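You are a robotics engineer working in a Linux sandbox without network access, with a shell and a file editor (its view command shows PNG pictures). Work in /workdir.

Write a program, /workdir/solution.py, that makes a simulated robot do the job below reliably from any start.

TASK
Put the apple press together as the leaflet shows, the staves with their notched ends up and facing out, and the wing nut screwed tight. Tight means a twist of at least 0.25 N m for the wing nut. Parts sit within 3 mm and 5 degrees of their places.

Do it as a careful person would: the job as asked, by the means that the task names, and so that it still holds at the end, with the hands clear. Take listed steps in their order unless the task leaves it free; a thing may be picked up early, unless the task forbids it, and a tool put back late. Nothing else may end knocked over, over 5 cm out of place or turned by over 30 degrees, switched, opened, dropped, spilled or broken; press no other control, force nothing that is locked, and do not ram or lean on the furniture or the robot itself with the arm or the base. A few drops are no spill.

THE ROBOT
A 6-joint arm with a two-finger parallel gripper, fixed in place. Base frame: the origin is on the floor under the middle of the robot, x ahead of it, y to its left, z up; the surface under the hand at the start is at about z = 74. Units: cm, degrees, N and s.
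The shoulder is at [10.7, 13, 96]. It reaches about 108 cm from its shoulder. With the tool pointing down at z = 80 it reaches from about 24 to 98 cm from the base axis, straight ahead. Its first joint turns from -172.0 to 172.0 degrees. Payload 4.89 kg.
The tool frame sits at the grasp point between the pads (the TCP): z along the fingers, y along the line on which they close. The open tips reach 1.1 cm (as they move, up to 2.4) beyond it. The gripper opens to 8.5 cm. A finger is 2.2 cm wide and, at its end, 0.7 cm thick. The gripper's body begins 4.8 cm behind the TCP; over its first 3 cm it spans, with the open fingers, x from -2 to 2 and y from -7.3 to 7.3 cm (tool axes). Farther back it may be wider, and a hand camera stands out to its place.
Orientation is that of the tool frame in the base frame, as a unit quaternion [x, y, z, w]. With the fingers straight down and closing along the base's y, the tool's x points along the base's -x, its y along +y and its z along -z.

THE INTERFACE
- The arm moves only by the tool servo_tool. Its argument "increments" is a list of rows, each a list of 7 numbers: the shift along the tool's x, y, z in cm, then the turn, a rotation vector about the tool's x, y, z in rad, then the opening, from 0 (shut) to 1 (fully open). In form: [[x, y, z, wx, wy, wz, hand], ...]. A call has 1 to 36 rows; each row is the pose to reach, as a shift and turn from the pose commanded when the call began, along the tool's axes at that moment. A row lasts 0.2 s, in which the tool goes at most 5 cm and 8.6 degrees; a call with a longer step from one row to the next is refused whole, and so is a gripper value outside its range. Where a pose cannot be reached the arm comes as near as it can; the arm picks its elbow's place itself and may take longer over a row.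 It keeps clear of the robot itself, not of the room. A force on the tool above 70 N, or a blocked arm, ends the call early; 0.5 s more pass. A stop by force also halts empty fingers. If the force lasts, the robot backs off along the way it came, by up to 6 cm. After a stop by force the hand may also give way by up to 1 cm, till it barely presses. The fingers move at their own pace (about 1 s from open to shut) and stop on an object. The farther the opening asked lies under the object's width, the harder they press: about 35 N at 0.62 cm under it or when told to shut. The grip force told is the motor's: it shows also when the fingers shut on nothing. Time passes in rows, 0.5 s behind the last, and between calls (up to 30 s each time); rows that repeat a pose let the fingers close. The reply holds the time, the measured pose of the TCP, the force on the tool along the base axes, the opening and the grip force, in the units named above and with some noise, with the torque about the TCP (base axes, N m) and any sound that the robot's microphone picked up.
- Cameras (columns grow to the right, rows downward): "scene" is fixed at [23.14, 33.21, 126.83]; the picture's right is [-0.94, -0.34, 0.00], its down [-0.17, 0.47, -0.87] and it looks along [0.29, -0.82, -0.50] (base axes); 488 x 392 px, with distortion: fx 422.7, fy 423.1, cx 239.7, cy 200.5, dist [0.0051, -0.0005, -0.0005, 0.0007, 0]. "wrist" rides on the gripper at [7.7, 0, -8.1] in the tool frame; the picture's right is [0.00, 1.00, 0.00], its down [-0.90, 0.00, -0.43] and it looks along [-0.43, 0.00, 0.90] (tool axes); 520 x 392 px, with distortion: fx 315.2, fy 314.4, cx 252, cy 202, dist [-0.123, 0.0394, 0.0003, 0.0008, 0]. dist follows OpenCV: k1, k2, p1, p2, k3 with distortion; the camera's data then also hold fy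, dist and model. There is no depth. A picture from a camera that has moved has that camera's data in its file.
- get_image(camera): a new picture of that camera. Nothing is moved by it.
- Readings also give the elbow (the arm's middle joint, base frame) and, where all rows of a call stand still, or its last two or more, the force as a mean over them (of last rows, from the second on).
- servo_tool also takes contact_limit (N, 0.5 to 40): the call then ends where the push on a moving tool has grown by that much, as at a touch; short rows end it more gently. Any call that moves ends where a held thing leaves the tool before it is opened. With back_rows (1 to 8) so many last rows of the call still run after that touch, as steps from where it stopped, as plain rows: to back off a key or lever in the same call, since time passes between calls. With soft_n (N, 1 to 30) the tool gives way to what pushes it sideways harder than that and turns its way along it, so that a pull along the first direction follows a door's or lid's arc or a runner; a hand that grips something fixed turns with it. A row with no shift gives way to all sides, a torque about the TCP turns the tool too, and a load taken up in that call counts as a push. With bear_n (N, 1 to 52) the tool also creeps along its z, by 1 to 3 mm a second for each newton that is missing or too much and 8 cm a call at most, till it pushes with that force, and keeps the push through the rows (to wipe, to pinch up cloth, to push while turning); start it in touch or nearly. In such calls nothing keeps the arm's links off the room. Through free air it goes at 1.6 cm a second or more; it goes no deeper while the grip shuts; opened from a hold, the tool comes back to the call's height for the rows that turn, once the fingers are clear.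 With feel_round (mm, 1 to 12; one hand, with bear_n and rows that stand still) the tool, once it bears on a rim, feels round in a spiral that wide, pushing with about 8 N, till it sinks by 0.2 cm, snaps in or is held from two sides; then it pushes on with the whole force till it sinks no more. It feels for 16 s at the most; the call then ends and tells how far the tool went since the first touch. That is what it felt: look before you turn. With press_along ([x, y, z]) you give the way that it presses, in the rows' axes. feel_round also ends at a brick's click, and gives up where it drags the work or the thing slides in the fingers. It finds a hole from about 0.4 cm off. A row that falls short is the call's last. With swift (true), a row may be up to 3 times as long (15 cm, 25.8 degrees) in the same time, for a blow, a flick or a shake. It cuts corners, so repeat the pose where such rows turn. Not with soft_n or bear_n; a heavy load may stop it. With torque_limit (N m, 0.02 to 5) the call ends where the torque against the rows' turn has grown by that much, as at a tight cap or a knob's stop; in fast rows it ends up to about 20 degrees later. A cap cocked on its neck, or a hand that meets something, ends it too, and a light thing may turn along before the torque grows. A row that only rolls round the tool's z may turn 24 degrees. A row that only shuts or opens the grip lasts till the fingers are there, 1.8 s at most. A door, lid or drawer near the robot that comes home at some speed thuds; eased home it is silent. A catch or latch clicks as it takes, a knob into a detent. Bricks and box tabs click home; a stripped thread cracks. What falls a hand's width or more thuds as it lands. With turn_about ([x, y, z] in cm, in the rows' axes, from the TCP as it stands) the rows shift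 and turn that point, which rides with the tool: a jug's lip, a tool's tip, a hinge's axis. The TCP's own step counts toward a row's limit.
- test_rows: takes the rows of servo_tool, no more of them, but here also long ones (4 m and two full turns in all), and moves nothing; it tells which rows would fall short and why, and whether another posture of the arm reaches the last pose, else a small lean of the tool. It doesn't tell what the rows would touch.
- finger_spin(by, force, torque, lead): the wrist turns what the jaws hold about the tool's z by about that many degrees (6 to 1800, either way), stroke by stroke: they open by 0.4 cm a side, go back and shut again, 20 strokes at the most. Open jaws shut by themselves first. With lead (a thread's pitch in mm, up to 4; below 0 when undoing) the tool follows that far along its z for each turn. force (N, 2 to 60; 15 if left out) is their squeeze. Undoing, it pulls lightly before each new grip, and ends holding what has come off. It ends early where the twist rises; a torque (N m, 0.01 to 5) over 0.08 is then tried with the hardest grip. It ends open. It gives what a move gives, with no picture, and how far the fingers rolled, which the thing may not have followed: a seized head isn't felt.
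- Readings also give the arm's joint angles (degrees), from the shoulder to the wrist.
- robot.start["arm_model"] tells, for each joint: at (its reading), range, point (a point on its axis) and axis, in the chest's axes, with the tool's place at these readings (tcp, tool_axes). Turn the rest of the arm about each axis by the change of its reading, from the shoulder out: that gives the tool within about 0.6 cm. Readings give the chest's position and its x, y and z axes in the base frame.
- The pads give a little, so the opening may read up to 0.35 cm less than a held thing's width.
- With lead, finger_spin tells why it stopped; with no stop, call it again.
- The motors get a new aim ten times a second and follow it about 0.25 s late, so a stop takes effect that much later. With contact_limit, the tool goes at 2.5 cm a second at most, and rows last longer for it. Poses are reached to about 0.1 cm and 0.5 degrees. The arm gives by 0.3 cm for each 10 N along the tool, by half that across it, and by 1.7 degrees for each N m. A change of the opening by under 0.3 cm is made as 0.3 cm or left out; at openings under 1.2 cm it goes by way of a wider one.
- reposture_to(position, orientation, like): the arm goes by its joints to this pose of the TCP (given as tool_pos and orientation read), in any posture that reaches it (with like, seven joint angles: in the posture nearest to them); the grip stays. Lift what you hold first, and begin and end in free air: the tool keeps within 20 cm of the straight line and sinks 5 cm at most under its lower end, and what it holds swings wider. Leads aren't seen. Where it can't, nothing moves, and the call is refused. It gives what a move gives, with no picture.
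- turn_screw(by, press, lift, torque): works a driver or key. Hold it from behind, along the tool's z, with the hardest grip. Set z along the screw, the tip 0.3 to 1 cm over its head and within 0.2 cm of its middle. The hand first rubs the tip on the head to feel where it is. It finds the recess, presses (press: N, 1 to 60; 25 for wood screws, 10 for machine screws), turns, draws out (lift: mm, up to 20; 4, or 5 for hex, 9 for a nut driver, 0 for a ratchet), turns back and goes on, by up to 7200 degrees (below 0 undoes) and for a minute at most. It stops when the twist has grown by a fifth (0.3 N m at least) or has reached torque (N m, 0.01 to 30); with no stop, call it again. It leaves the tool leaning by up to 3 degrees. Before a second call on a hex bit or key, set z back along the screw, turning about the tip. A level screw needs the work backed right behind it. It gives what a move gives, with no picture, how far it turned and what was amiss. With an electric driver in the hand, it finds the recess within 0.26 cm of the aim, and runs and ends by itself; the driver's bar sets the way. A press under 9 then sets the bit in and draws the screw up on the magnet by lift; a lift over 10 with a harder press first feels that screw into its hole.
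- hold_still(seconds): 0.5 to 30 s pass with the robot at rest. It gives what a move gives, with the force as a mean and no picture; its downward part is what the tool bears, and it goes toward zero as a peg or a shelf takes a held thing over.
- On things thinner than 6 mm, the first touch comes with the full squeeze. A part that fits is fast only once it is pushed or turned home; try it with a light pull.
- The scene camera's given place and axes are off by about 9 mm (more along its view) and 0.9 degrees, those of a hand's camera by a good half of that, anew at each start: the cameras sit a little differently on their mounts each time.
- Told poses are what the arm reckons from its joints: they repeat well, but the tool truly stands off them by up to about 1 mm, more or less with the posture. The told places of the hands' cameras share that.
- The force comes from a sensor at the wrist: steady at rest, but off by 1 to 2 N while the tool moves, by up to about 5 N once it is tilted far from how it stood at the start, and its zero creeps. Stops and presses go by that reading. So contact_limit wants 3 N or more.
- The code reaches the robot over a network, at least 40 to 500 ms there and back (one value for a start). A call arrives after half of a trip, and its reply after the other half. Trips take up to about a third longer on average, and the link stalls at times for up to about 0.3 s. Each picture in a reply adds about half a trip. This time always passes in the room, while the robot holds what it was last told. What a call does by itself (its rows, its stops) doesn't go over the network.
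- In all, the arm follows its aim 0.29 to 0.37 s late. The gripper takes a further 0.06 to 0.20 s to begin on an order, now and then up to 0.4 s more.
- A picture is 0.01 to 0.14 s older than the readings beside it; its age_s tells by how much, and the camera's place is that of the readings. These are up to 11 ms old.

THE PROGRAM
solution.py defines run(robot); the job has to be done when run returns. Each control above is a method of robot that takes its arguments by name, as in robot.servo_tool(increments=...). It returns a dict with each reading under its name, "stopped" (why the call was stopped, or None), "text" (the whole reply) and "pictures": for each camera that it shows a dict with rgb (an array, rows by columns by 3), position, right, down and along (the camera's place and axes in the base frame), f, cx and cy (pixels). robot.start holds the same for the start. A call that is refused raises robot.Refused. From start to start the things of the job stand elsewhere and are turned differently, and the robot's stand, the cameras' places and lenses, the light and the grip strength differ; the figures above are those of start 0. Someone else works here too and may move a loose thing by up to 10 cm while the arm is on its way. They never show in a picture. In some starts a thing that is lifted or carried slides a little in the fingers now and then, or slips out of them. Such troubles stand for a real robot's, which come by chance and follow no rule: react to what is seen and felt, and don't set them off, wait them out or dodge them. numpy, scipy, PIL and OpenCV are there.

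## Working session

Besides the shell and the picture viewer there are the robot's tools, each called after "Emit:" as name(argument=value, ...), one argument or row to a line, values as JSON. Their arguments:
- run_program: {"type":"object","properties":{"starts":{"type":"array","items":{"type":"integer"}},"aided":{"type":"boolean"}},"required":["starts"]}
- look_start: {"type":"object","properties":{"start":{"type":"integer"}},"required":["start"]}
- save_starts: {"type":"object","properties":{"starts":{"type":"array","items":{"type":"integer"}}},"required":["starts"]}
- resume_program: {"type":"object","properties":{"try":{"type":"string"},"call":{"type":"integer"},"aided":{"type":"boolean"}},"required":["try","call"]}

Start 0 reads:
t: 0.0
tool_pos: [58.45, -4.89, 106.37]
orientation: [0.0, 1.0, 0.0, 0.0]
contact_force: [0.0, 0.0, 0.0]
wrist_torque: [0.0, 0.0, 0.0]
opening: 8.51
grip_force: 0.0
joint angles: [-20.1, 3.4, 0.0, 98.1, 101.6, 90.0, -20.1]
elbow: [8.61, -0.21, 138.4]
chest position: [0.02, 0.0, 95.99]
chest axes: [[1.0, 0.0, 0.0], [0.0, 1.0, 0.0], [0.0, 0.0, 1.0]]
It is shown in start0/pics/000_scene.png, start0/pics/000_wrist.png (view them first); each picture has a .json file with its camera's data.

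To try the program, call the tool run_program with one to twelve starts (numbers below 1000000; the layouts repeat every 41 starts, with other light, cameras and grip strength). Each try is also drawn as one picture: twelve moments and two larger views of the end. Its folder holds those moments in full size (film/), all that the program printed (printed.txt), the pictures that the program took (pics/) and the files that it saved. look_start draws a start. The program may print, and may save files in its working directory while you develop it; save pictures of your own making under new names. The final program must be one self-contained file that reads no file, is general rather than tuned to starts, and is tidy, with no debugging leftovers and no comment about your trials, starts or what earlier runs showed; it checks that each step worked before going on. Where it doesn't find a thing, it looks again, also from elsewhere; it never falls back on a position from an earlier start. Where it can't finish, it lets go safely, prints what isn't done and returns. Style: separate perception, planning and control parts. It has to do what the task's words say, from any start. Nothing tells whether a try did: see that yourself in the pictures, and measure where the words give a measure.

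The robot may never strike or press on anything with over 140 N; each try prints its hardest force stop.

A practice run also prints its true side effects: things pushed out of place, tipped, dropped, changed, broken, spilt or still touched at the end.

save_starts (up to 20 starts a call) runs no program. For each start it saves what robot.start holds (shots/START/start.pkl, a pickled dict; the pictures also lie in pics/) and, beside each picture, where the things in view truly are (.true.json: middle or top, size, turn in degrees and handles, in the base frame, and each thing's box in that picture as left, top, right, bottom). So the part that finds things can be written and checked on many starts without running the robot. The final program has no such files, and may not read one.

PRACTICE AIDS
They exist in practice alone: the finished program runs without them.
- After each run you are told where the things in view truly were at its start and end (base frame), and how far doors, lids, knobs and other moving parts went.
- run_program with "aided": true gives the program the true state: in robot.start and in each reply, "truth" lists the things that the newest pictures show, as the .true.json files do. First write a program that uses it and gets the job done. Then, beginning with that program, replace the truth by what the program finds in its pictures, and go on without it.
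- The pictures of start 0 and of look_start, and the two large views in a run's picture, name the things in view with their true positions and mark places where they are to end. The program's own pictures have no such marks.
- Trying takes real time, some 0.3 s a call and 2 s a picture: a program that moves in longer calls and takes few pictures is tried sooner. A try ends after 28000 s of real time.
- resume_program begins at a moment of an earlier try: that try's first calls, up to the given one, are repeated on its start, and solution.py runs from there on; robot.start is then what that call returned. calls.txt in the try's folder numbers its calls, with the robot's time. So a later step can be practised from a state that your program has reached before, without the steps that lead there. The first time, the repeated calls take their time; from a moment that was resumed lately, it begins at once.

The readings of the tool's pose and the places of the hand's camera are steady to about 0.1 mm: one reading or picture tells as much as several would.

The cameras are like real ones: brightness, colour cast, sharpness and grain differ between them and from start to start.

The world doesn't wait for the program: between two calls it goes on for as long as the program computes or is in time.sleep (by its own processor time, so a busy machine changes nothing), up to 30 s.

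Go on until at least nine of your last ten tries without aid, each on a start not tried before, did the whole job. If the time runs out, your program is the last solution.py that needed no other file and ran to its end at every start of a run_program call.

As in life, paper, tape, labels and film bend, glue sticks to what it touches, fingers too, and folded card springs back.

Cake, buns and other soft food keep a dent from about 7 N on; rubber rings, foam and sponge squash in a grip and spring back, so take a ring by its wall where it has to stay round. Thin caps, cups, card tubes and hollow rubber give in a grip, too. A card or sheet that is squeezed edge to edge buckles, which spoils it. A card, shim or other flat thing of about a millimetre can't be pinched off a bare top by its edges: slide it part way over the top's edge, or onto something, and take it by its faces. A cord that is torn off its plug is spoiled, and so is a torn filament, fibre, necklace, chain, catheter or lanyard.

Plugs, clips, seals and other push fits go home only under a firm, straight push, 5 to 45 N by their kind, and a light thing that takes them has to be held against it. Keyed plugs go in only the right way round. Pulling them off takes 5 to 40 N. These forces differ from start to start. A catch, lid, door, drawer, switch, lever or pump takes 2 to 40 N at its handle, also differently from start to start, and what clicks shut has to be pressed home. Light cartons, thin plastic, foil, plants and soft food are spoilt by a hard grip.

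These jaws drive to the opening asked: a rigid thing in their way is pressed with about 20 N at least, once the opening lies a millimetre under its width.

```bash
cd /workdir; ls -laR . | head -50; cat start0/pics/*.json; python3 -c "import numpy, scipy, cv2; print(numpy.__version__, scipy.__version__, cv2.__version__)"; nproc; free -g
```

```text
.:
total 16
drwxr-xr-x  4 agent agent 4096 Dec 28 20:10 .
drwxr-xr-x 22 root  root  4096 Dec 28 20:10 ..
drwxr-xr-x  2 agent agent 4096 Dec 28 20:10 pics
drwxr-xr-x  3 agent agent 4096 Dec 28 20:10 start0

./pics:
total 8
drwxr-xr-x 2 agent agent 4096 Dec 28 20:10 .
drwxr-xr-x 4 agent agent 4096 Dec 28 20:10 ..

./start0:
total 12
drwxr-xr-x 3 agent agent 4096 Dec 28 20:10 .
drwxr-xr-x 4 agent agent 4096 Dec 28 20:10 ..
drwxr-xr-x 2 agent agent 4096 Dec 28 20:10 pics

./start0/pics:
total 580
drwxr-xr-x 2 agent agent   4096 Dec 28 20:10 .
drwxr-xr-x 3 agent agent   4096 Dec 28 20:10 ..
-rw-r--r-- 1 agent agent    276 Jan  1  1970 000_scene.json
-rw-r--r-- 1 agent agent 289896 Jan  1  1970 000_scene.png
-rw-r--r-- 1 agent agent    268 Jan  1  1970 000_wrist.json
-rw-r--r-- 1 agent agent 284267 Jan  1  1970 000_wrist.png
{"position": [23.14, 33.21, 126.83], "right": [-0.9421, -0.3354, 0.0], "down": [-0.1675, 0.4703, -0.8665], "along": [0.2906, -0.8162, -0.4993], "f": 422.7, "cx": 239.7, "cy": 200.5, "fy": 423.1, "dist": [0.0051, -0.0005, -0.0005, 0.0007, 0], "model": "radial", "age_s": 0.041}{"position": [50.76, -4.86, 114.41], "right": [-0.0027, 1.0, 0.0009], "down": [0.9035, 0.002, 0.4285], "along": [0.4285, 0.002, -0.9035], "f": 315.2, "cx": 252.0, "cy": 202.0, "fy": 314.4, "dist": [-0.123, 0.0394, 0.0003, 0.0008, 0], "model": "radial", "age_s": 0.022}2.3.5 1.16.1 4.12.0
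2
               total        used        free      shared  buff/cache   available
Mem:               3           0           3           0           0           3
Swap:              0           0           0
```

View /workdir/start0/pics/000_scene.png

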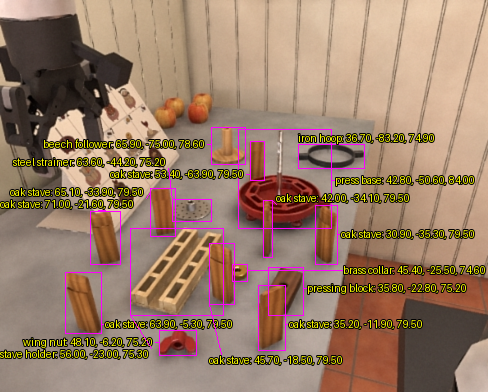

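View /workdir/start0/pics/000_wrist.png

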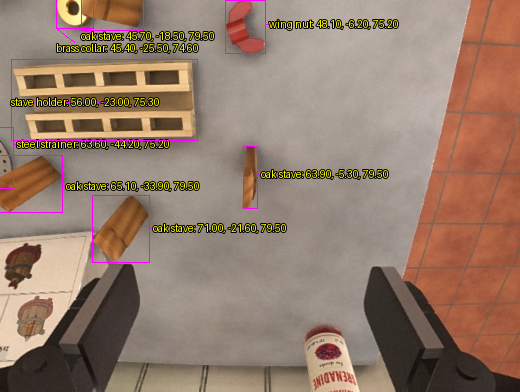

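Emit:
save_starts(
  starts=[0,1,2,3,4,5,6,7,8,9,10,11,12,13,14,15,16,17,18,19],
)

```text
shots/0: start.pkl, pics/000_scene.true.json, pics/000_wrist.true.json
shots/1: start.pkl, pics/000_scene.true.json, pics/000_wrist.true.json
shots/2: start.pkl, pics/000_scene.true.json, pics/000_wrist.true.json
shots/3: start.pkl, pics/000_scene.true.json, pics/000_wrist.true.json
shots/4: start.pkl, pics/000_scene.true.json, pics/000_wrist.true.json
shots/5: start.pkl, pics/000_scene.true.json, pics/000_wrist.true.json
shots/6: start.pkl, pics/000_scene.true.json, pics/000_wrist.true.json
shots/7: start.pkl, pics/000_scene.true.json, pics/000_wrist.true.json
shots/8: start.pkl, pics/000_scene.true.json, pics/000_wrist.true.json
shots/9: start.pkl, pics/000_scene.true.json, pics/000_wrist.true.json
shots/10: start.pkl, pics/000_scene.true.json, pics/000_wrist.true.json
shots/11: start.pkl, pics/000_scene.true.json, pics/000_wrist.true.json
shots/12: start.pkl, pics/000_scene.true.json, pics/000_wrist.true.json
shots/13: start.pkl, pics/000_scene.true.json, pics/000_wrist.true.json
shots/14: start.pkl, pics/000_scene.true.json, pics/000_wrist.true.json
shots/15: start.pkl, pics/000_scene.true.json, pics/000_wrist.true.json
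shots/16: start.pkl, pics/000_scene.true.json, pics/000_wrist.true.json
shots/17: start.pkl, pics/000_scene.true.json, pics/000_wrist.true.json
shots/18: start.pkl, pics/000_scene.true.json, pics/000_wrist.true.json
shots/19: start.pkl, pics/000_scene.true.json, pics/000_wrist.true.json
```

Emit:
look_start(
  start=1,
)

```text
t: 0.0
tool_pos: [41.15, -37.56, 103.93]
orientation: [0.0, 1.0, 0.0, 0.0]
contact_force: [0.0, 0.0, 0.0]
wrist_torque: [0.0, 0.0, 0.0]
opening: 8.53
grip_force: 0.0
joint angles: [-62.0, 2.5, 0.0, 102.8, 105.3, 90.0, -62.0]
elbow: [7.51, -1.3, 138.5]
chest position: [-0.01, 0.01, 96.0]
chest axes: [[1.0, 0.0, 0.0], [0.0, 1.0, 0.0], [0.0, 0.0, 1.0]]
pictures: runs/002_start1/pics/000_scene.png, runs/002_start1/pics/000_wrist.png
```

```bash
cd /workdir; ls shots/0 shots/0/pics; cat shots/0/pics/000_scene.true.json; echo; cat shots/0/pics/000_wrist.true.json; python3 -c "
import pickle
d=pickle.load(open('shots/0/start.pkl','rb'))
for k,v in d.items():
    if k=='pictures':
        for c,p in v.items(): print(c,{a:(b if a!='rgb' else b.shape) for a,b in p.items()})
    else: print(k,v)
"
```

```text
shots/0:
pics
start.pkl

shots/0/pics:
000_scene.json
000_scene.png
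000_scene.true.json
000_wrist.json
000_wrist.png
000_wrist.true.json
{"time_s": 0.0, "things": [{"name": "press base", "centre": [42.8, -50.6, 84.0], "size": [19.0, 21.3, 20.0], "yaw": -87.0, "tilt": 0, "foot_top_z": [74.0, 93.9], "box": [238, 129, 331, 228]}, {"name": "oak stave", "centre": [63.9, -5.3, 79.5], "size": [3.8, 1.4, 11.0], "yaw": 178.0, "tilt": 0, "foot_top_z": [74.0, 85.0], "box": [65, 272, 101, 333]}, {"name": "oak stave", "centre": [30.9, -35.3, 79.5], "size": [3.8, 1.4, 11.0], "yaw": 139.0, "tilt": 0, "foot_top_z": [74.0, 85.0], "box": [315, 205, 337, 264]}, {"name": "oak stave", "centre": [71.0, -21.6, 79.5], "size": [3.8, 1.4, 11.0], "yaw": -147.0, "tilt": 0, "foot_top_z": [74.0, 85.0], "box": [90, 211, 120, 264]}, {"name": "oak stave", "centre": [53.4, -63.9, 79.5], "size": [3.8, 1.4, 11.0], "yaw": 16.0, "tilt": 0, "foot_top_z": [74.0, 85.0], "box": [250, 141, 264, 180]}, {"name": "oak stave", "centre": [42.0, -34.1, 79.5], "size": [3.8, 1.4, 11.0], "yaw": -80.0, "tilt": 0, "foot_top_z": [74.0, 85.0], "box": [263, 200, 272, 257]}, {"name": "oak stave", "centre": [65.1, -33.9, 79.5], "size": [3.8, 1.4, 11.0], "yaw": 36.0, "tilt": 0, "foot_top_z": [74.0, 85.0], "box": [150, 188, 175, 236]}, {"name": "oak stave", "centre": [35.2, -11.9, 79.5], "size": [3.8, 1.4, 11.0], "yaw": 49.0, "tilt": 0, "foot_top_z": [74.0, 85.0], "box": [258, 285, 285, 350]}, {"name": "oak stave", "centre": [45.7, -18.5, 79.5], "size": [3.8, 1.4, 11.0], "yaw": 165.0, "tilt": 0, "foot_top_z": [74.0, 85.0], "box": [209, 243, 234, 304]}, {"name": "steel strainer", "centre": [63.6, -44.2, 75.2], "size": [9.2, 9.2, 2.4], "yaw": 86.0, "tilt": 0, "foot_top_z": [74.0, 76.4], "handles": [[63.6, -44.2, 75.5]], "box": [172, 199, 211, 221]}, {"name": "iron hoop", "centre": [36.7, -83.2, 74.9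], "size": [19.2, 13.6, 1.8], "yaw": -157.0, "tilt": 0, "foot_top_z": [74.0, 75.8], "handles": [[44.4, -80.0, 74.9], [29.0, -86.3, 74.9]], "box": [298, 144, 364, 168]}, {"name": "beech follower", "centre": [65.9, -75.0, 78.6], "size": [9.8, 9.8, 9.2], "yaw": -47.0, "tilt": 0, "foot_top_z": [74.0, 83.2], "handles": [[65.9, -75.0, 81.0]], "box": [211, 127, 245, 164]}, {"name": "pressing block", "centre": [35.8, -22.8, 75.2], "size": [8.8, 4.2, 2.4], "yaw": -95.0, "tilt": 0, "foot_top_z": [74.0, 76.4], "box": [268, 267, 303, 315]}, {"name": "brass collar", "centre": [45.4, -25.5, 74.6], "size": [3.7, 3.7, 1.2], "yaw": -110.0, "tilt": 0, "foot_top_z": [74.0, 75.2], "box": [232, 264, 247, 281]}, {"name": "wing nut", "centre": [48.1, -6.2, 75.2], "size": [5.6, 2.4, 3.4], "yaw": -160.0, "tilt": 90, "foot_top_z": [74.0, 76.4], "box": [159, 330, 196, 355]}, {"name": "stave holder", "centre": [56.0, -23.0, 75.3], "size": [21.2, 9.2, 2.6], "yaw": -90.0, "tilt": 0, "foot_top_z": [74.0, 76.6], "box": [130, 228, 223, 315]}]}
{"time_s": 0.0, "things": [{"name": "press base", "centre": [42.8, -50.6, 84.0], "size": [19.0, 21.3, 20.0], "yaw": -87.0, "tilt": 0, "foot_top_z": [74.0, 93.9]}, {"name": "oak stave", "centre": [63.9, -5.3, 79.5], "size": [3.8, 1.4, 11.0], "yaw": 178.0, "tilt": 0, "foot_top_z": [74.0, 85.0], "box": [243, 146, 257, 208]}, {"name": "oak stave", "centre": [30.9, -35.3, 79.5], "size": [3.8, 1.4, 11.0], "yaw": 139.0, "tilt": 0, "foot_top_z": [74.0, 85.0]}, {"name": "oak stave", "centre": [71.0, -21.6, 79.5], "size": [3.8, 1.4, 11.0], "yaw": -147.0, "tilt": 0, "foot_top_z": [74.0, 85.0], "box": [92, 195, 149, 262]}, {"name": "oak stave", "centre": [53.4, -63.9, 79.5], "size": [3.8, 1.4, 11.0], "yaw": 16.0, "tilt": 0, "foot_top_z": [74.0, 85.0]}, {"name": "oak stave", "centre":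 [42.0, -34.1, 79.5], "size": [3.8, 1.4, 11.0], "yaw": -80.0, "tilt": 0, "foot_top_z": [74.0, 85.0]}, {"name": "oak stave", "centre": [65.1, -33.9, 79.5], "size": [3.8, 1.4, 11.0], "yaw": 36.0, "tilt": 0, "foot_top_z": [74.0, 85.0], "box": [-18, 155, 62, 212]}, {"name": "oak stave", "centre": [35.2, -11.9, 79.5], "size": [3.8, 1.4, 11.0], "yaw": 49.0, "tilt": 0, "foot_top_z": [74.0, 85.0]}, {"name": "oak stave", "centre": [45.7, -18.5, 79.5], "size": [3.8, 1.4, 11.0], "yaw": 165.0, "tilt": 0, "foot_top_z": [74.0, 85.0], "box": [81, -8, 143, 30]}, {"name": "steel strainer", "centre": [63.6, -44.2, 75.2], "size": [9.2, 9.2, 2.4], "yaw": 86.0, "tilt": 0, "foot_top_z": [74.0, 76.4], "handles": [[63.6, -44.2, 75.5]], "box": [-23, 127, 13, 188]}, {"name": "iron hoop", "centre": [36.7, -83.2, 74.9], "size": [19.2, 13.6, 1.8], "yaw": -157.0, "tilt": 0, "foot_top_z": [74.0, 75.8], "handles": [[44.4, -80.0, 74.9], [29.0, -86.3, 74.9]]}, {"name": "beech follower", "centre": [65.9, -75.0, 78.6], "size": [9.8, 9.8, 9.2], "yaw": -47.0, "tilt": 0, "foot_top_z": [74.0, 83.2], "handles": [[65.9, -75.0, 81.0]]}, {"name": "pressing block", "centre": [35.8, -22.8, 75.2], "size": [8.8, 4.2, 2.4], "yaw": -95.0, "tilt": 0, "foot_top_z": [74.0, 76.4]}, {"name": "brass collar", "centre": [45.4, -25.5, 74.6], "size": [3.7, 3.7, 1.2], "yaw": -110.0, "tilt": 0, "foot_top_z": [74.0, 75.2], "box": [56, -6, 93, 28]}, {"name": "wing nut", "centre": [48.1, -6.2, 75.2], "size": [5.6, 2.4, 3.4], "yaw": -160.0, "tilt": 90, "foot_top_z": [74.0, 76.4], "box": [225, 0, 265, 53]}, {"name": "stave holder", "centre": [56.0, -23.0, 75.3], "size": [21.2, 9.2, 2.6], "yaw": -90.0, "tilt": 0, "foot_top_z": [74.0, 76.6], "box": [11, 59, 197, 140]}]}stopped None
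text t: 0.0
tool_pos: [58.45, -4.89, 106.37]
orientation: [0.0, 1.0, 0.0, 0.0]
contact_force: [0.0, 0.0, 0.0]
wrist_torque: [0.0, 0.0, 0.0]
opening: 8.51
grip_force: 0.0
joint angles: [-20.1, 3.4, 0.0, 98.1, 101.6, 90.0, -20.1]
elbow: [8.61, -0.21, 138.4]
chest position: [0.02, 0.0, 95.99]
chest axes: [[1.0, 0.0, 0.0], [0.0, 1.0, 0.0], [0.0, 0.0, 1.0]]
t 0.0
tool_pos [58.45, -4.89, 106.37]
orientation [0.0, 1.0, 0.0, 0.0]
contact_force [0.0, 0.0, 0.0]
wrist_torque [0.0, 0.0, 0.0]
opening 8.51
grip_force 0.0
joint angles [-20.1, 3.4, 0.0, 98.1, 101.6, 90.0, -20.1]
elbow [8.61, -0.21, 138.4]
chest position [0.02, 0.0, 95.99]
chest axes [[1.0, 0.0, 0.0], [0.0, 1.0, 0.0], [0.0, 0.0, 1.0]]
scene {'position': array([ 23.14,  33.21, 126.83]), 'right': array([-0.9421, -0.3354,  0.    ]), 'down': array([-0.1675,  0.4703, -0.8665]), 'along': array([ 0.2906, -0.8162, -0.4993]), 'f': 422.7, 'cx': 239.7, 'cy': 200.5, 'fy': 423.1, 'dist': array([ 0.0051, -0.0005, -0.0005,  0.0007,  0.    ]), 'model': 'radial', 'age_s': 0.041, 'rgb': (392, 488, 3)}
wrist {'position': array([ 50.76,  -4.86, 114.41]), 'right': array([-2.7e-03,  1.0e+00,  9.0e-04]), 'down': array([0.9035, 0.002 , 0.4285]), 'along': array([ 0.4285,  0.002 , -0.9035]), 'f': 315.2, 'cx': 252.0, 'cy': 202.0, 'fy': 314.4, 'dist': array([-0.123 ,  0.0394,  0.0003,  0.0008,  0.    ]), 'model': 'radial', 'age_s': 0.022, 'rgb': (392, 520, 3)}
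arm_model {'at': [-20.07, 3.42, 0.0, 98.14, 101.58, 90.0, -20.07], 'range': [[-170.0, 170.0], [-95.0, 112.0], [0.0, 0.0], [2.0, 164.0], [-66.0, 273.0], [-170.0, 170.0], [-175.0, 175.0]], 'point': [[6.0, 0.0, 0.0], [10.74, 12.96, 0.0], [10.74, 12.96, 0.0], [8.62, -0.21, 42.42], [44.69, -13.39, 34.57], [49.05, -1.46, 34.57], [58.44, -4.89, 24.57]], 'axis': [[0.0, 0.0, 1.0], [0.3432, 0.9393, 0.0], [0.0, 0.0, 0.0], [0.3432, 0.9393, 0.0], [-0.3432, -0.9393, 0.0], [-0.9393, 0.3432, -0.0003], [0.0003, -0.0001, -1.0]], 'slides': [False, False, False, False, False, False, False], 'tcp': [58.45, -4.9, 10.37], 'tool_axes': [[-1.0, 0.0, -0.0003], [0.0, 1.0, -0.0001], [0.0003, -0.0001, -1.0]]}
```

View /workdir/runs/002_start1/pics/000_scene.png

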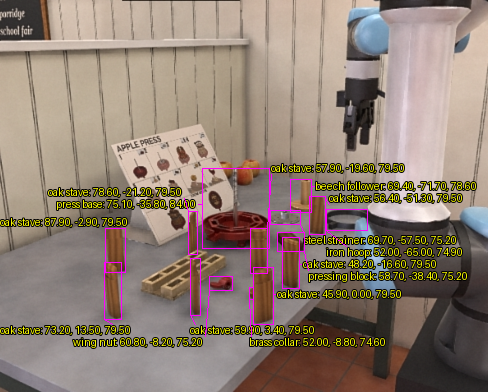

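View /workdir/runs/002_start1/pics/000_wrist.png

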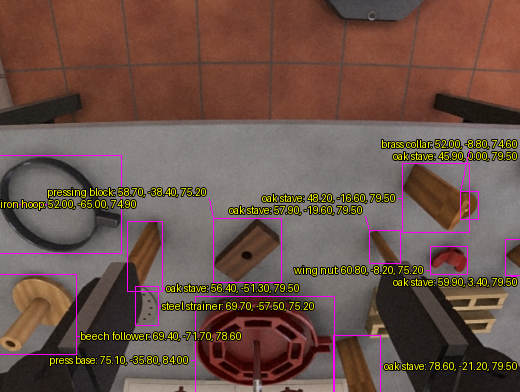

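Emit:
save_starts(
  starts=[20,21,22,23,24,25,26,27,28,29,30,31,32,33,34,35,36,37,38,39],
)

```text
shots/20: start.pkl, pics/000_scene.true.json, pics/000_wrist.true.json
shots/21: start.pkl, pics/000_scene.true.json, pics/000_wrist.true.json
shots/22: start.pkl, pics/000_scene.true.json, pics/000_wrist.true.json
shots/23: start.pkl, pics/000_scene.true.json, pics/000_wrist.true.json
shots/24: start.pkl, pics/000_scene.true.json, pics/000_wrist.true.json
shots/25: start.pkl, pics/000_scene.true.json, pics/000_wrist.true.json
shots/26: start.pkl, pics/000_scene.true.json, pics/000_wrist.true.json
shots/27: start.pkl, pics/000_scene.true.json, pics/000_wrist.true.json
shots/28: start.pkl, pics/000_scene.true.json, pics/000_wrist.true.json
shots/29: start.pkl, pics/000_scene.true.json, pics/000_wrist.true.json
shots/30: start.pkl, pics/000_scene.true.json, pics/000_wrist.true.json
shots/31: start.pkl, pics/000_scene.true.json, pics/000_wrist.true.json
shots/32: start.pkl, pics/000_scene.true.json, pics/000_wrist.true.json
shots/33: start.pkl, pics/000_scene.true.json, pics/000_wrist.true.json
shots/34: start.pkl, pics/000_scene.true.json, pics/000_wrist.true.json
shots/35: start.pkl, pics/000_scene.true.json, pics/000_wrist.true.json
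shots/36: start.pkl, pics/000_scene.true.json, pics/000_wrist.true.json
shots/37: start.pkl, pics/000_scene.true.json, pics/000_wrist.true.json
shots/38: start.pkl, pics/000_scene.true.json, pics/000_wrist.true.json
shots/39: start.pkl, pics/000_scene.true.json, pics/000_wrist.true.json
```

```bash
cd /workdir; mkdir -p dev v; cat > dev/sheet.py <<'E'
import pickle, numpy as np, cv2, json
for cam in ['scene','wrist']:
  for part in range(4):
    ims=[]
    for s in range(part*12,min(40,part*12+12)):
        d=pickle.load(open(f'shots/{s}/start.pkl','rb'))
        im=d['pictures'][cam]['rgb'][:,:,::-1].copy()
        im=cv2.resize(im,(488,392))
        cv2.putText(im,str(s),(5,25),0,0.9,(0,255,255),2)
        ims.append(im)
    while len(ims)%4: ims.append(np.zeros_like(ims[0]))
    cv2.imwrite(f'v/sheet_{cam}{part}.png',np.vstack([np.hstack(ims[i:i+4]) for i in range(0,len(ims),4)]))
for s in range(40):
    d=pickle.load(open(f'shots/{s}/start.pkl','rb'))
    t=json.load(open(f'shots/{s}/pics/000_scene.true.json'))['things']
    p=d['pictures']
    print(s,d['tool_pos'],d['orientation'],d['chest position'],p['scene']['position'],p['scene']['rgb'].shape,p['scene']['f'],p['wrist']['rgb'].shape,p['wrist']['f'],p['wrist']['dist'][:2],len(t), t[0]['centre'],t[0]['yaw'],t[0]['size'])
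E
python3 dev/sheet.py
```

```text
0 [58.45, -4.89, 106.37] [0.0, 1.0, 0.0, 0.0] [0.02, 0.0, 95.99] [ 23.14  33.21 126.83] (392, 488, 3) 422.7 (392, 520, 3) 315.2 [-0.123   0.0394] 16 [42.8, -50.6, 84.0] -87.0 [19.0, 21.3, 20.0]
1 [41.15, -37.56, 103.93] [0.0, 1.0, 0.0, 0.0] [-0.01, 0.01, 96.0] [  1.81  80.78 127.8 ] (392, 488, 3) 528.6 (392, 520, 3) 315.2 [-0.123   0.0394] 15 [75.1, -35.8, 84.0] 179.0 [19.0, 21.3, 20.0]
2 [63.25, 2.73, 100.68] [-0.001, 1.0, 0.0, -0.001] [-0.0, -0.01, 95.99] [ 79.76 -93.97 120.53] (392, 488, 3) 405.1 (392, 520, 3) 315.2 [-0.123   0.0394] 16 [81.6, -3.3, 84.0] -45.0 [19.0, 21.3, 20.0]
3 [55.14, 9.88, 102.41] [0.0, 1.0, 0.0, 0.0] [-0.01, 0.01, 96.0] [ 23.83  50.36 127.44] (392, 488, 3) 457.0 (392, 520, 3) 315.2 [-0.123   0.0394] 16 [40.1, -46.3, 84.0] 178.0 [19.0, 21.3, 20.0]
4 [-8.85, 48.13, 100.6] [-0.001, 1.0, 0.001, 0.001] [0.0, 0.02, 96.0] [111.79  -3.02 126.99] (392, 488, 3) 395.1 (392, 520, 3) 315.2 [-0.123   0.0394] 16 [40.9, 60.0, 84.0] -175.0 [19.0, 21.3, 20.0]
5 [60.88, -5.21, 101.71] [-0.001, 1.0, 0.0, 0.0] [0.02, 0.0, 96.02] [-45.96 -68.56 126.01] (392, 488, 3) 372.8 (392, 520, 3) 315.2 [-0.123   0.0394] 15 [45.6, -58.5, 84.0] -138.0 [19.0, 21.3, 20.0]
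6 [17.03, -57.2, 107.53] [0.0, 1.0, 0.0, 0.0] [-0.01, 0.0, 95.99] [ 19.99  55.04 116.87] (392, 488, 3) 507.7 (392, 520, 3) 315.2 [-0.123   0.0394] 15 [50.2, -40.9, 84.0] -89.0 [19.0, 21.3, 20.0]
7 [43.62, -39.98, 100.22] [0.0, 1.0, 0.0, 0.0] [-0.0, -0.01, 96.0] [ -10.79 -120.09  120.27] (392, 488, 3) 391.3 (392, 520, 3) 315.2 [-0.123   0.0394] 16 [53.4, -42.1, 84.0] -82.0 [19.0, 21.3, 20.0]
8 [35.52, -43.05, 107.24] [0.0, 1.0, 0.0, 0.0] [-0.01, 0.01, 96.01] [  -9.13 -106.54  116.69] (392, 488, 3) 421.2 (392, 520, 3) 315.2 [-0.123   0.0394] 15 [51.2, -44.1, 84.0] -90.0 [19.0, 21.3, 20.0]
9 [55.71, 6.58, 100.66] [0.0, 1.0, 0.0, 0.001] [0.01, 0.01, 95.98] [-35.9   39.91 110.31] (392, 488, 3) 515.6 (392, 520, 3) 315.2 [-0.123   0.0394] 15 [63.8, 21.6, 84.0] -43.0 [19.0, 21.3, 20.0]
10 [46.42, -33.23, 110.31] [-0.001, 1.0, 0.0, 0.001] [0.01, -0.01, 96.0] [119.56 -65.87 117.22] (392, 488, 3) 420.6 (392, 520, 3) 315.2 [-0.123   0.0394] 15 [22.6, -79.9, 84.0] -89.0 [19.0, 21.3, 20.0]
11 [42.91, -22.16, 109.79] [0.0, 1.0, 0.0, -0.003] [0.01, -0.0, 96.0] [  12.94 -114.41  121.87] (392, 488, 3) 371.0 (392, 520, 3) 315.2 [-0.123   0.0394] 15 [62.2, -41.2, 84.0] -83.0 [19.0, 21.3, 20.0]
12 [57.05, 9.28, 101.42] [0.0, 1.0, 0.0, -0.001] [-0.01, 0.0, 96.01] [ 44.57  76.4  114.14] (392, 488, 3) 457.5 (392, 520, 3) 315.2 [-0.123   0.0394] 16 [79.6, -18.5, 84.0] -19.0 [19.0, 21.3, 20.0]
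13 [39.79, -37.49, 105.3] [-0.001, 1.0, 0.0, 0.0] [0.0, 0.0, 95.99] [-47.29 -70.22 115.14] (392, 488, 3) 422.6 (392, 520, 3) 315.2 [-0.123   0.0394] 16 [44.7, -62.6, 84.0] -53.0 [19.0, 21.3, 20.0]
14 [42.39, 40.78, 108.9] [0.0, 1.0, 0.0, 0.0] [-0.01, -0.0, 95.99] [-35.15   9.71 125.6 ] (392, 488, 3) 464.0 (392, 520, 3) 315.2 [-0.123   0.0394] 15 [42.2, 61.5, 84.0] -4.0 [19.0, 21.3, 20.0]
15 [57.74, -28.48, 100.17] [0.0, 1.0, 0.0, 0.0] [-0.02, -0.01, 96.01] [-21.42  48.16 118.32] (392, 488, 3) 503.3 (392, 520, 3) 315.2 [-0.123   0.0394] 15 [64.9, 1.9, 84.0] -46.0 [19.0, 21.3, 20.0]
16 [52.03, 20.86, 100.55] [0.0, 1.0, 0.0, 0.0] [0.01, 0.01, 96.0] [-68.74  61.   144.74] (392, 488, 3) 528.6 (392, 520, 3) 315.2 [-0.123   0.0394] 15 [46.2, 46.2, 84.0] -45.0 [19.0, 21.3, 20.0]
17 [48.45, -39.32, 102.33] [0.0, 1.0, 0.0, 0.0] [-0.01, 0.0, 96.0] [ 11.12  43.96 125.29] (392, 488, 3) 528.6 (392, 520, 3) 315.2 [-0.123   0.0394] 15 [60.0, -28.6, 84.0] -97.0 [19.0, 21.3, 20.0]
18 [49.04, -19.26, 102.67] [0.0, 1.0, -0.001, 0.0] [-0.01, 0.01, 96.01] [ 37.14  52.89 132.35] (392, 488, 3) 428.5 (392, 520, 3) 315.2 [-0.123   0.0394] 16 [69.0, -36.1, 84.0] 94.0 [19.0, 21.3, 20.0]
19 [44.65, -13.86, 102.69] [0.0, 1.0, 0.0, 0.0] [0.01, -0.01, 96.01] [ 38.78 -47.1  181.02] (392, 488, 3) 368.8 (392, 520, 3) 315.2 [-0.123   0.0394] 16 [55.3, -30.0, 84.0] -90.0 [19.0, 21.3, 20.0]
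20 [46.47, 20.98, 101.09] [0.002, 1.0, -0.001, -0.001] [0.01, 0.0, 96.01] [-13.11  58.1  116.13] (392, 488, 3) 528.6 (392, 520, 3) 315.2 [-0.123   0.0394] 16 [67.5, 10.2, 84.0] -49.0 [19.0, 21.3, 20.0]
21 [53.23, 17.6, 104.02] [0.001, 1.0, 0.0, 0.001] [-0.0, 0.02, 95.99] [ 12.32 -62.91 113.25] (392, 488, 3) 439.5 (392, 520, 3) 315.2 [-0.123   0.0394] 15 [78.0, 5.8, 84.0] 10.0 [19.0, 21.3, 20.0]
22 [37.75, 37.2, 110.95] [-0.001, 1.0, 0.0, 0.0] [0.0, -0.01, 95.98] [-27.96  48.55 121.54] (392, 488, 3) 468.0 (392, 520, 3) 315.2 [-0.123   0.0394] 16 [62.2, 39.0, 84.0] -43.0 [19.0, 21.3, 20.0]
23 [33.01, -30.4, 102.08] [0.0, 1.0, 0.0, 0.0] [0.01, 0.01, 95.99] [ -10.04 -103.04  117.51] (392, 488, 3) 434.4 (392, 520, 3) 315.2 [-0.123   0.0394] 16 [52.4, -38.2, 84.0] -76.0 [19.0, 21.3, 20.0]
24 [53.62, 25.33, 104.78] [0.0, 1.0, 0.0, 0.0] [-0.0, 0.0, 96.0] [-42.94  39.6  125.65] (392, 488, 3) 430.3 (392, 520, 3) 315.2 [-0.123   0.0394] 15 [46.5, 46.2, 84.0] -2.0 [19.0, 21.3, 20.0]
25 [33.06, 49.71, 104.57] [0.0, 1.0, 0.0, 0.0] [0.01, 0.0, 96.0] [-55.7   17.82 132.43] (392, 488, 3) 437.9 (392, 520, 3) 315.2 [-0.123   0.0394] 16 [32.6, 59.9, 84.0] 78.0 [19.0, 21.3, 20.0]
26 [33.64, -31.69, 104.85] [0.0, 1.0, -0.001, 0.0] [0.01, 0.01, 95.98] [   6.98 -108.83  118.21] (392, 488, 3) 375.9 (392, 520, 3) 315.2 [-0.123   0.0394] 15 [65.3, -40.0, 84.0] -90.0 [19.0, 21.3, 20.0]
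27 [56.62, 23.05, 109.73] [0.0, 1.0, 0.0, 0.0] [-0.0, 0.02, 96.0] [ 12.1   51.16 131.38] (392, 488, 3) 436.0 (392, 520, 3) 315.2 [-0.123   0.0394] 16 [63.2, -13.8, 84.0] -86.0 [19.0, 21.3, 20.0]
28 [42.95, -29.42, 106.6] [0.0, 1.0, 0.0, 0.0] [-0.0, -0.03, 96.01] [ 91.08   4.29 124.1 ] (392, 488, 3) 463.8 (392, 520, 3) 315.2 [-0.123   0.0394] 15 [23.8, -55.5, 84.0] -76.0 [19.0, 21.3, 20.0]
29 [15.81, -46.87, 100.34] [-0.001, 1.0, 0.0, 0.0] [0.01, 0.0, 96.0] [ 58.22  51.03 108.93] (392, 488, 3) 439.0 (392, 520, 3) 315.2 [-0.123   0.0394] 15 [38.7, -45.3, 84.0] -60.0 [19.0, 21.3, 20.0]
30 [59.57, 6.1, 102.7] [0.0, 1.0, 0.0, 0.0] [0.0, 0.0, 96.01] [ 63.51 -93.07 109.44] (392, 488, 3) 391.4 (392, 520, 3) 315.2 [-0.123   0.0394] 16 [68.1, -8.7, 84.0] 44.0 [19.0, 21.3, 20.0]
31 [40.6, -32.8, 101.37] [-0.001, 1.0, -0.001, -0.002] [-0.0, -0.0, 96.02] [ 12.86 -60.13 220.16] (392, 488, 3) 528.6 (392, 520, 3) 315.2 [-0.123   0.0394] 16 [43.8, -40.1, 84.0] 5.0 [19.0, 21.3, 20.0]
32 [52.75, 34.84, 103.58] [-0.001, 1.0, 0.0, -0.001] [0.01, -0.01, 95.99] [ 73.55 -93.45 122.47] (392, 488, 3) 448.4 (392, 520, 3) 315.2 [-0.123   0.0394] 16 [64.7, 2.3, 84.0] -45.0 [19.0, 21.3, 20.0]
33 [26.54, 43.3, 101.96] [-0.002, 1.0, 0.0, 0.0] [0.01, 0.01, 96.0] [ 64.36 -75.86 114.38] (392, 488, 3) 407.7 (392, 520, 3) 315.2 [-0.123   0.0394] 16 [63.2, 9.9, 84.0] -111.0 [19.0, 21.3, 20.0]
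34 [40.32, -49.0, 100.99] [0.0, 1.0, 0.0, 0.0] [-0.0, 0.01, 96.0] [ -50.19 -105.8   125.86] (392, 488, 3) 528.6 (392, 520, 3) 315.2 [-0.123   0.0394] 15 [60.3, -30.0, 84.0] -90.0 [19.0, 21.3, 20.0]
35 [39.43, 23.29, 107.63] [-0.001, 1.0, 0.0, 0.001] [0.0, -0.01, 96.01] [-36.61  43.06 108.61] (392, 488, 3) 528.6 (392, 520, 3) 315.2 [-0.123   0.0394] 16 [65.0, 18.6, 84.0] -48.0 [19.0, 21.3, 20.0]
36 [33.5, -31.15, 107.29] [-0.001, 1.0, -0.001, 0.001] [-0.02, 0.0, 96.01] [ 52.99  29.66 129.39] (392, 488, 3) 454.4 (392, 520, 3) 315.2 [-0.123   0.0394] 16 [38.7, -60.4, 84.0] 43.0 [19.0, 21.3, 20.0]
37 [39.69, 23.65, 101.37] [0.0, 1.0, 0.0, 0.0] [0.01, -0.02, 96.0] [-44.5   55.21 120.59] (392, 488, 3) 430.6 (392, 520, 3) 315.2 [-0.123   0.0394] 15 [46.5, 50.4, 84.0] -135.0 [19.0, 21.3, 20.0]
38 [50.27, 30.64, 103.35] [0.0, 1.0, 0.0, 0.0] [0.0, 0.01, 95.99] [-23.54  46.41 117.31] (392, 488, 3) 437.5 (392, 520, 3) 315.2 [-0.123   0.0394] 16 [73.3, 33.9, 84.0] 49.0 [19.0, 21.3, 20.0]
39 [24.16, -56.54, 102.48] [0.0, 1.0, 0.0, -0.001] [-0.01, -0.01, 95.98] [-77.03 -68.92 114.24] (392, 488, 3) 393.0 (392, 520, 3) 315.2 [-0.123   0.0394] 16 [25.1, -73.6, 84.0] 134.0 [19.0, 21.3, 20.0]
```

View /workdir/v/sheet_scene0.png

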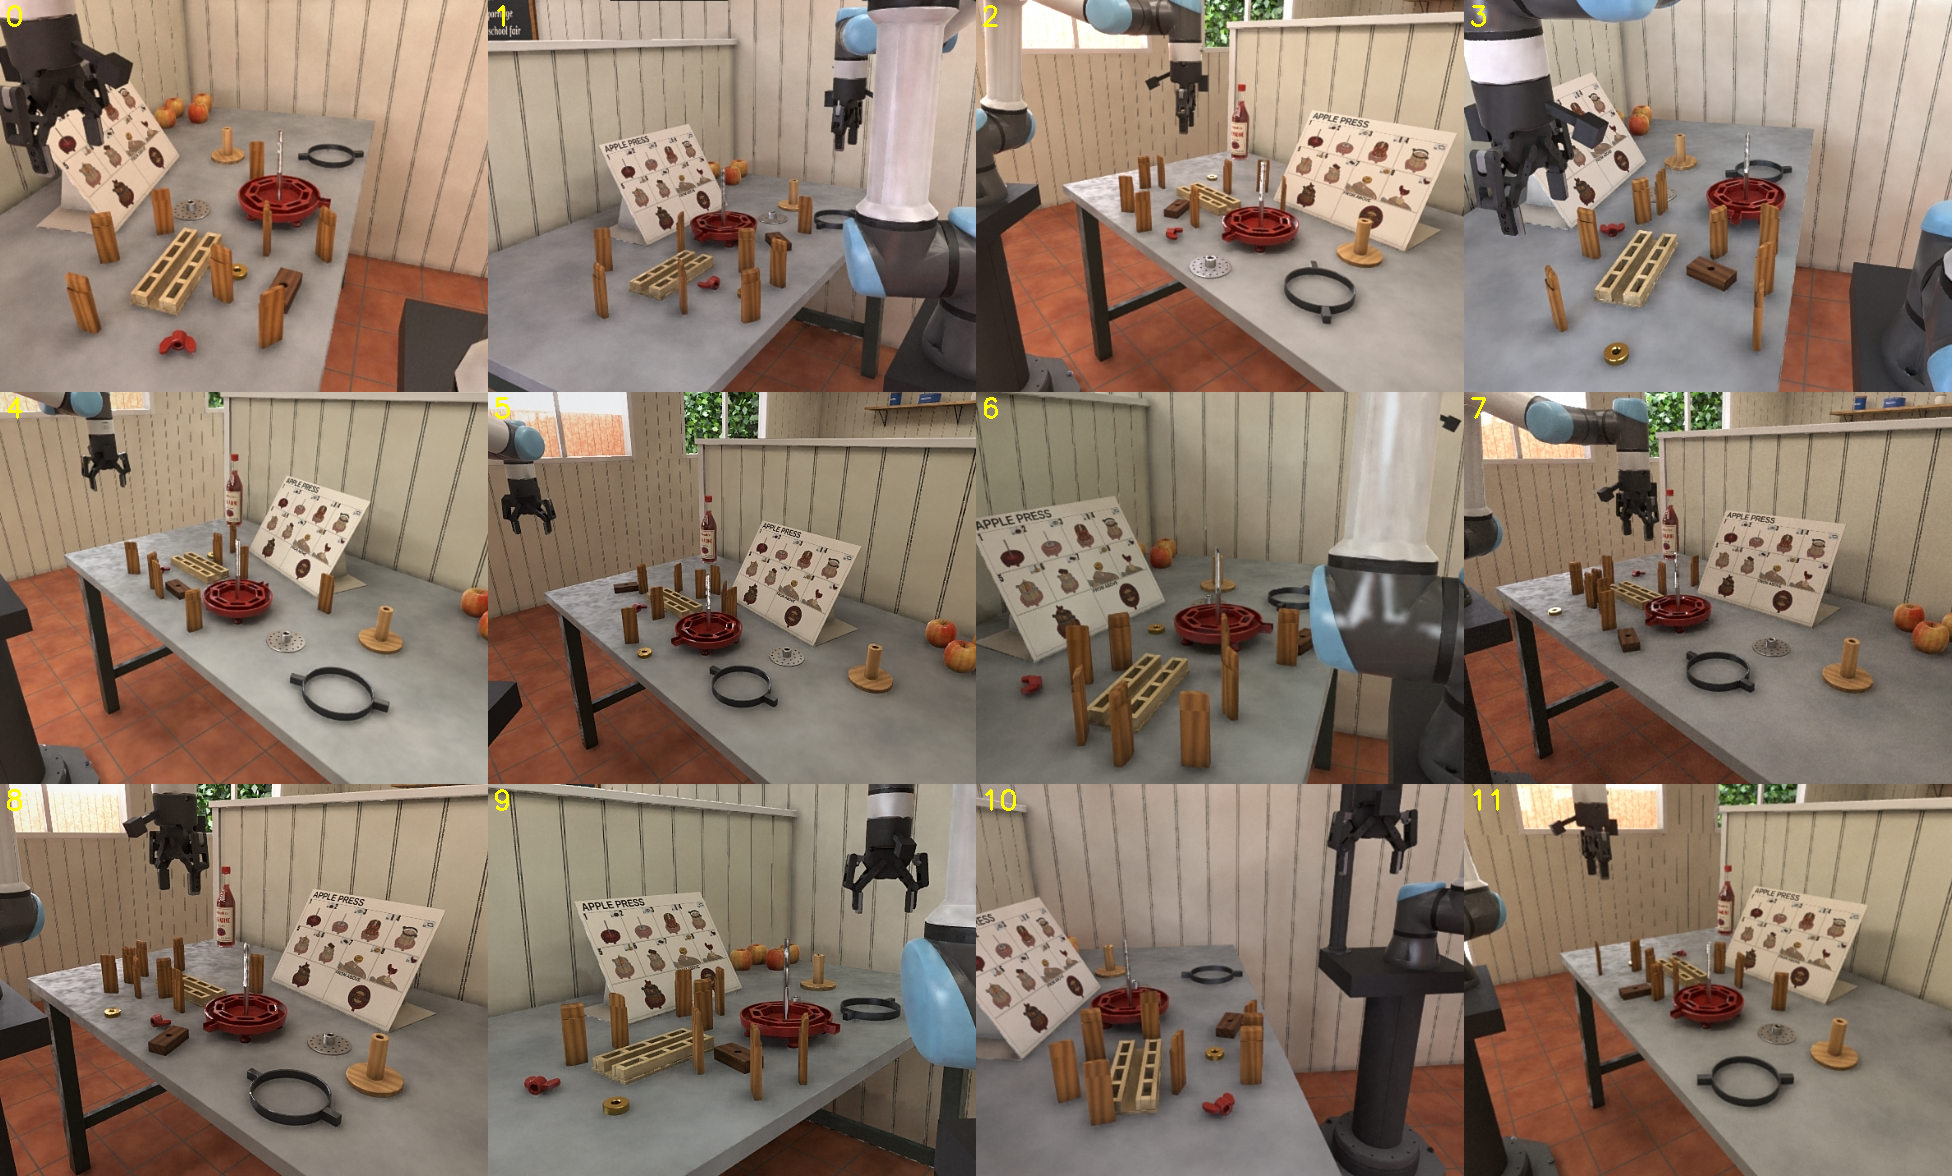

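View /workdir/v/sheet_wrist0.png

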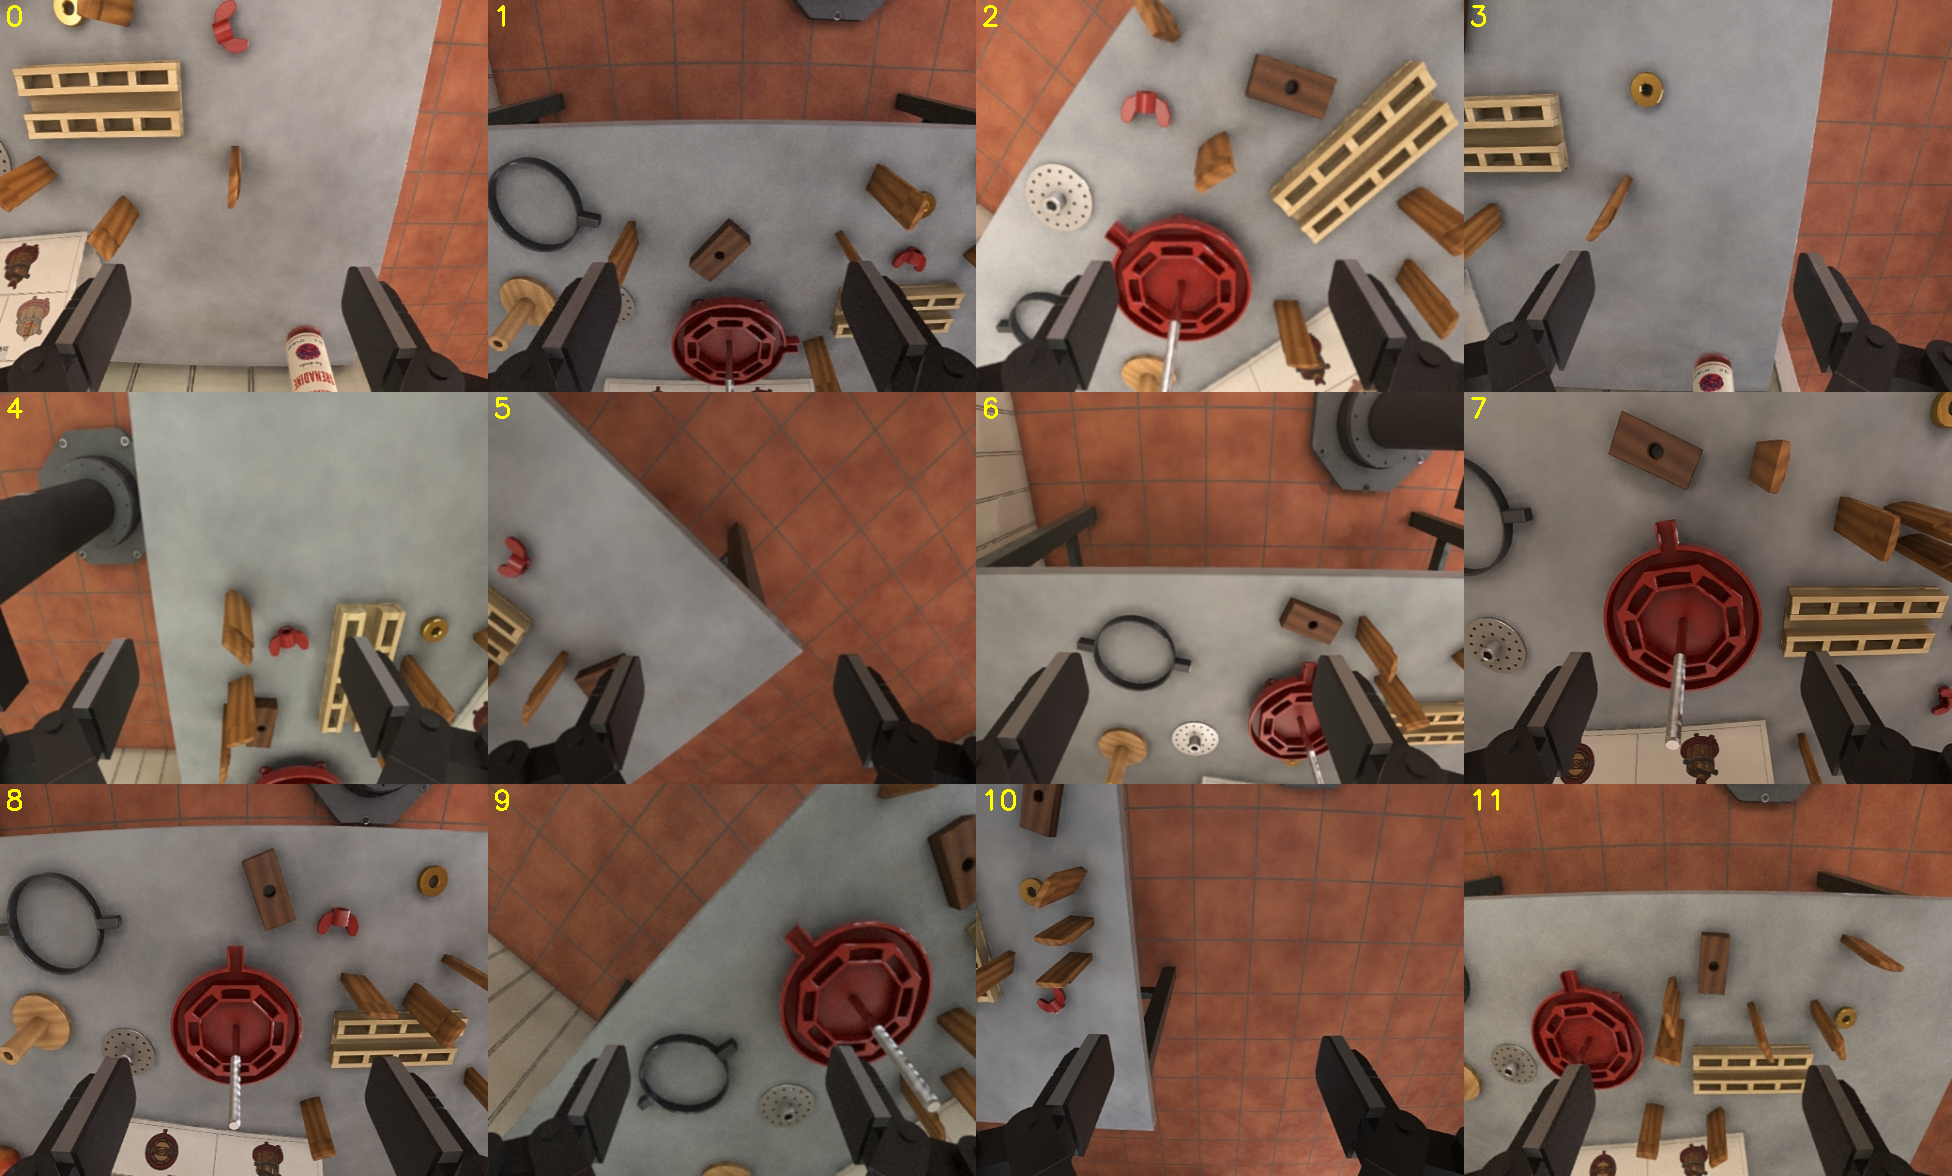

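```bash
cd /workdir; cat > dev/tab.py <<'E'
import pickle, numpy as np, cv2, json, collections
C=collections.defaultdict(collections.Counter)
R=collections.defaultdict(list)
for s in range(40):
    t=json.load(open(f'shots/{s}/pics/000_scene.true.json'))['things']
    for o in t:
        C[o['name']][(tuple(o['size']),o['tilt'],tuple(o['foot_top_z']),tuple(k for k in o if k not in('box',)))]+=1
        R[o['name']].append(np.hypot(*o['centre'][:2]))
for k,v in C.items():
    print(k, 'r',np.min(R[k]).round(),np.max(R[k]).round())
    for a,b in v.items(): print('   ',a,b)
E
python3 dev/tab.py
```

```text
press base r 59.0 83.0
    ((19.0, 21.3, 20.0), 0, (74.0, 93.9), ('name', 'centre', 'size', 'yaw', 'tilt', 'foot_top_z')) 40
oak stave r 27.0 109.0
    ((3.8, 1.4, 11.0), 0, (74.0, 85.0), ('name', 'centre', 'size', 'yaw', 'tilt', 'foot_top_z')) 320
steel strainer r 65.0 100.0
    ((9.2, 9.2, 2.4), 0, (74.0, 76.4), ('name', 'centre', 'size', 'yaw', 'tilt', 'foot_top_z', 'handles')) 40
iron hoop r 52.0 97.0
    ((19.2, 13.6, 1.8), 0, (74.0, 75.8), ('name', 'centre', 'size', 'yaw', 'tilt', 'foot_top_z', 'handles')) 40
beech follower r 70.0 113.0
    ((9.8, 9.8, 9.2), 0, (74.0, 83.2), ('name', 'centre', 'size', 'yaw', 'tilt', 'foot_top_z', 'handles')) 40
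pressing block r 42.0 91.0
    ((8.8, 4.2, 2.4), 0, (74.0, 76.4), ('name', 'centre', 'size', 'yaw', 'tilt', 'foot_top_z')) 40
brass collar r 34.0 96.0
    ((3.7, 3.7, 1.2), 0, (74.0, 75.2), ('name', 'centre', 'size', 'yaw', 'tilt', 'foot_top_z')) 40
wing nut r 29.0 88.0
    ((5.6, 2.4, 3.4), 90, (74.0, 76.4), ('name', 'centre', 'size', 'yaw', 'tilt', 'foot_top_z')) 40
stave holder r 54.0 81.0
    ((21.2, 9.2, 2.6), 0, (74.0, 76.6), ('name', 'centre', 'size', 'yaw', 'tilt', 'foot_top_z')) 22
```

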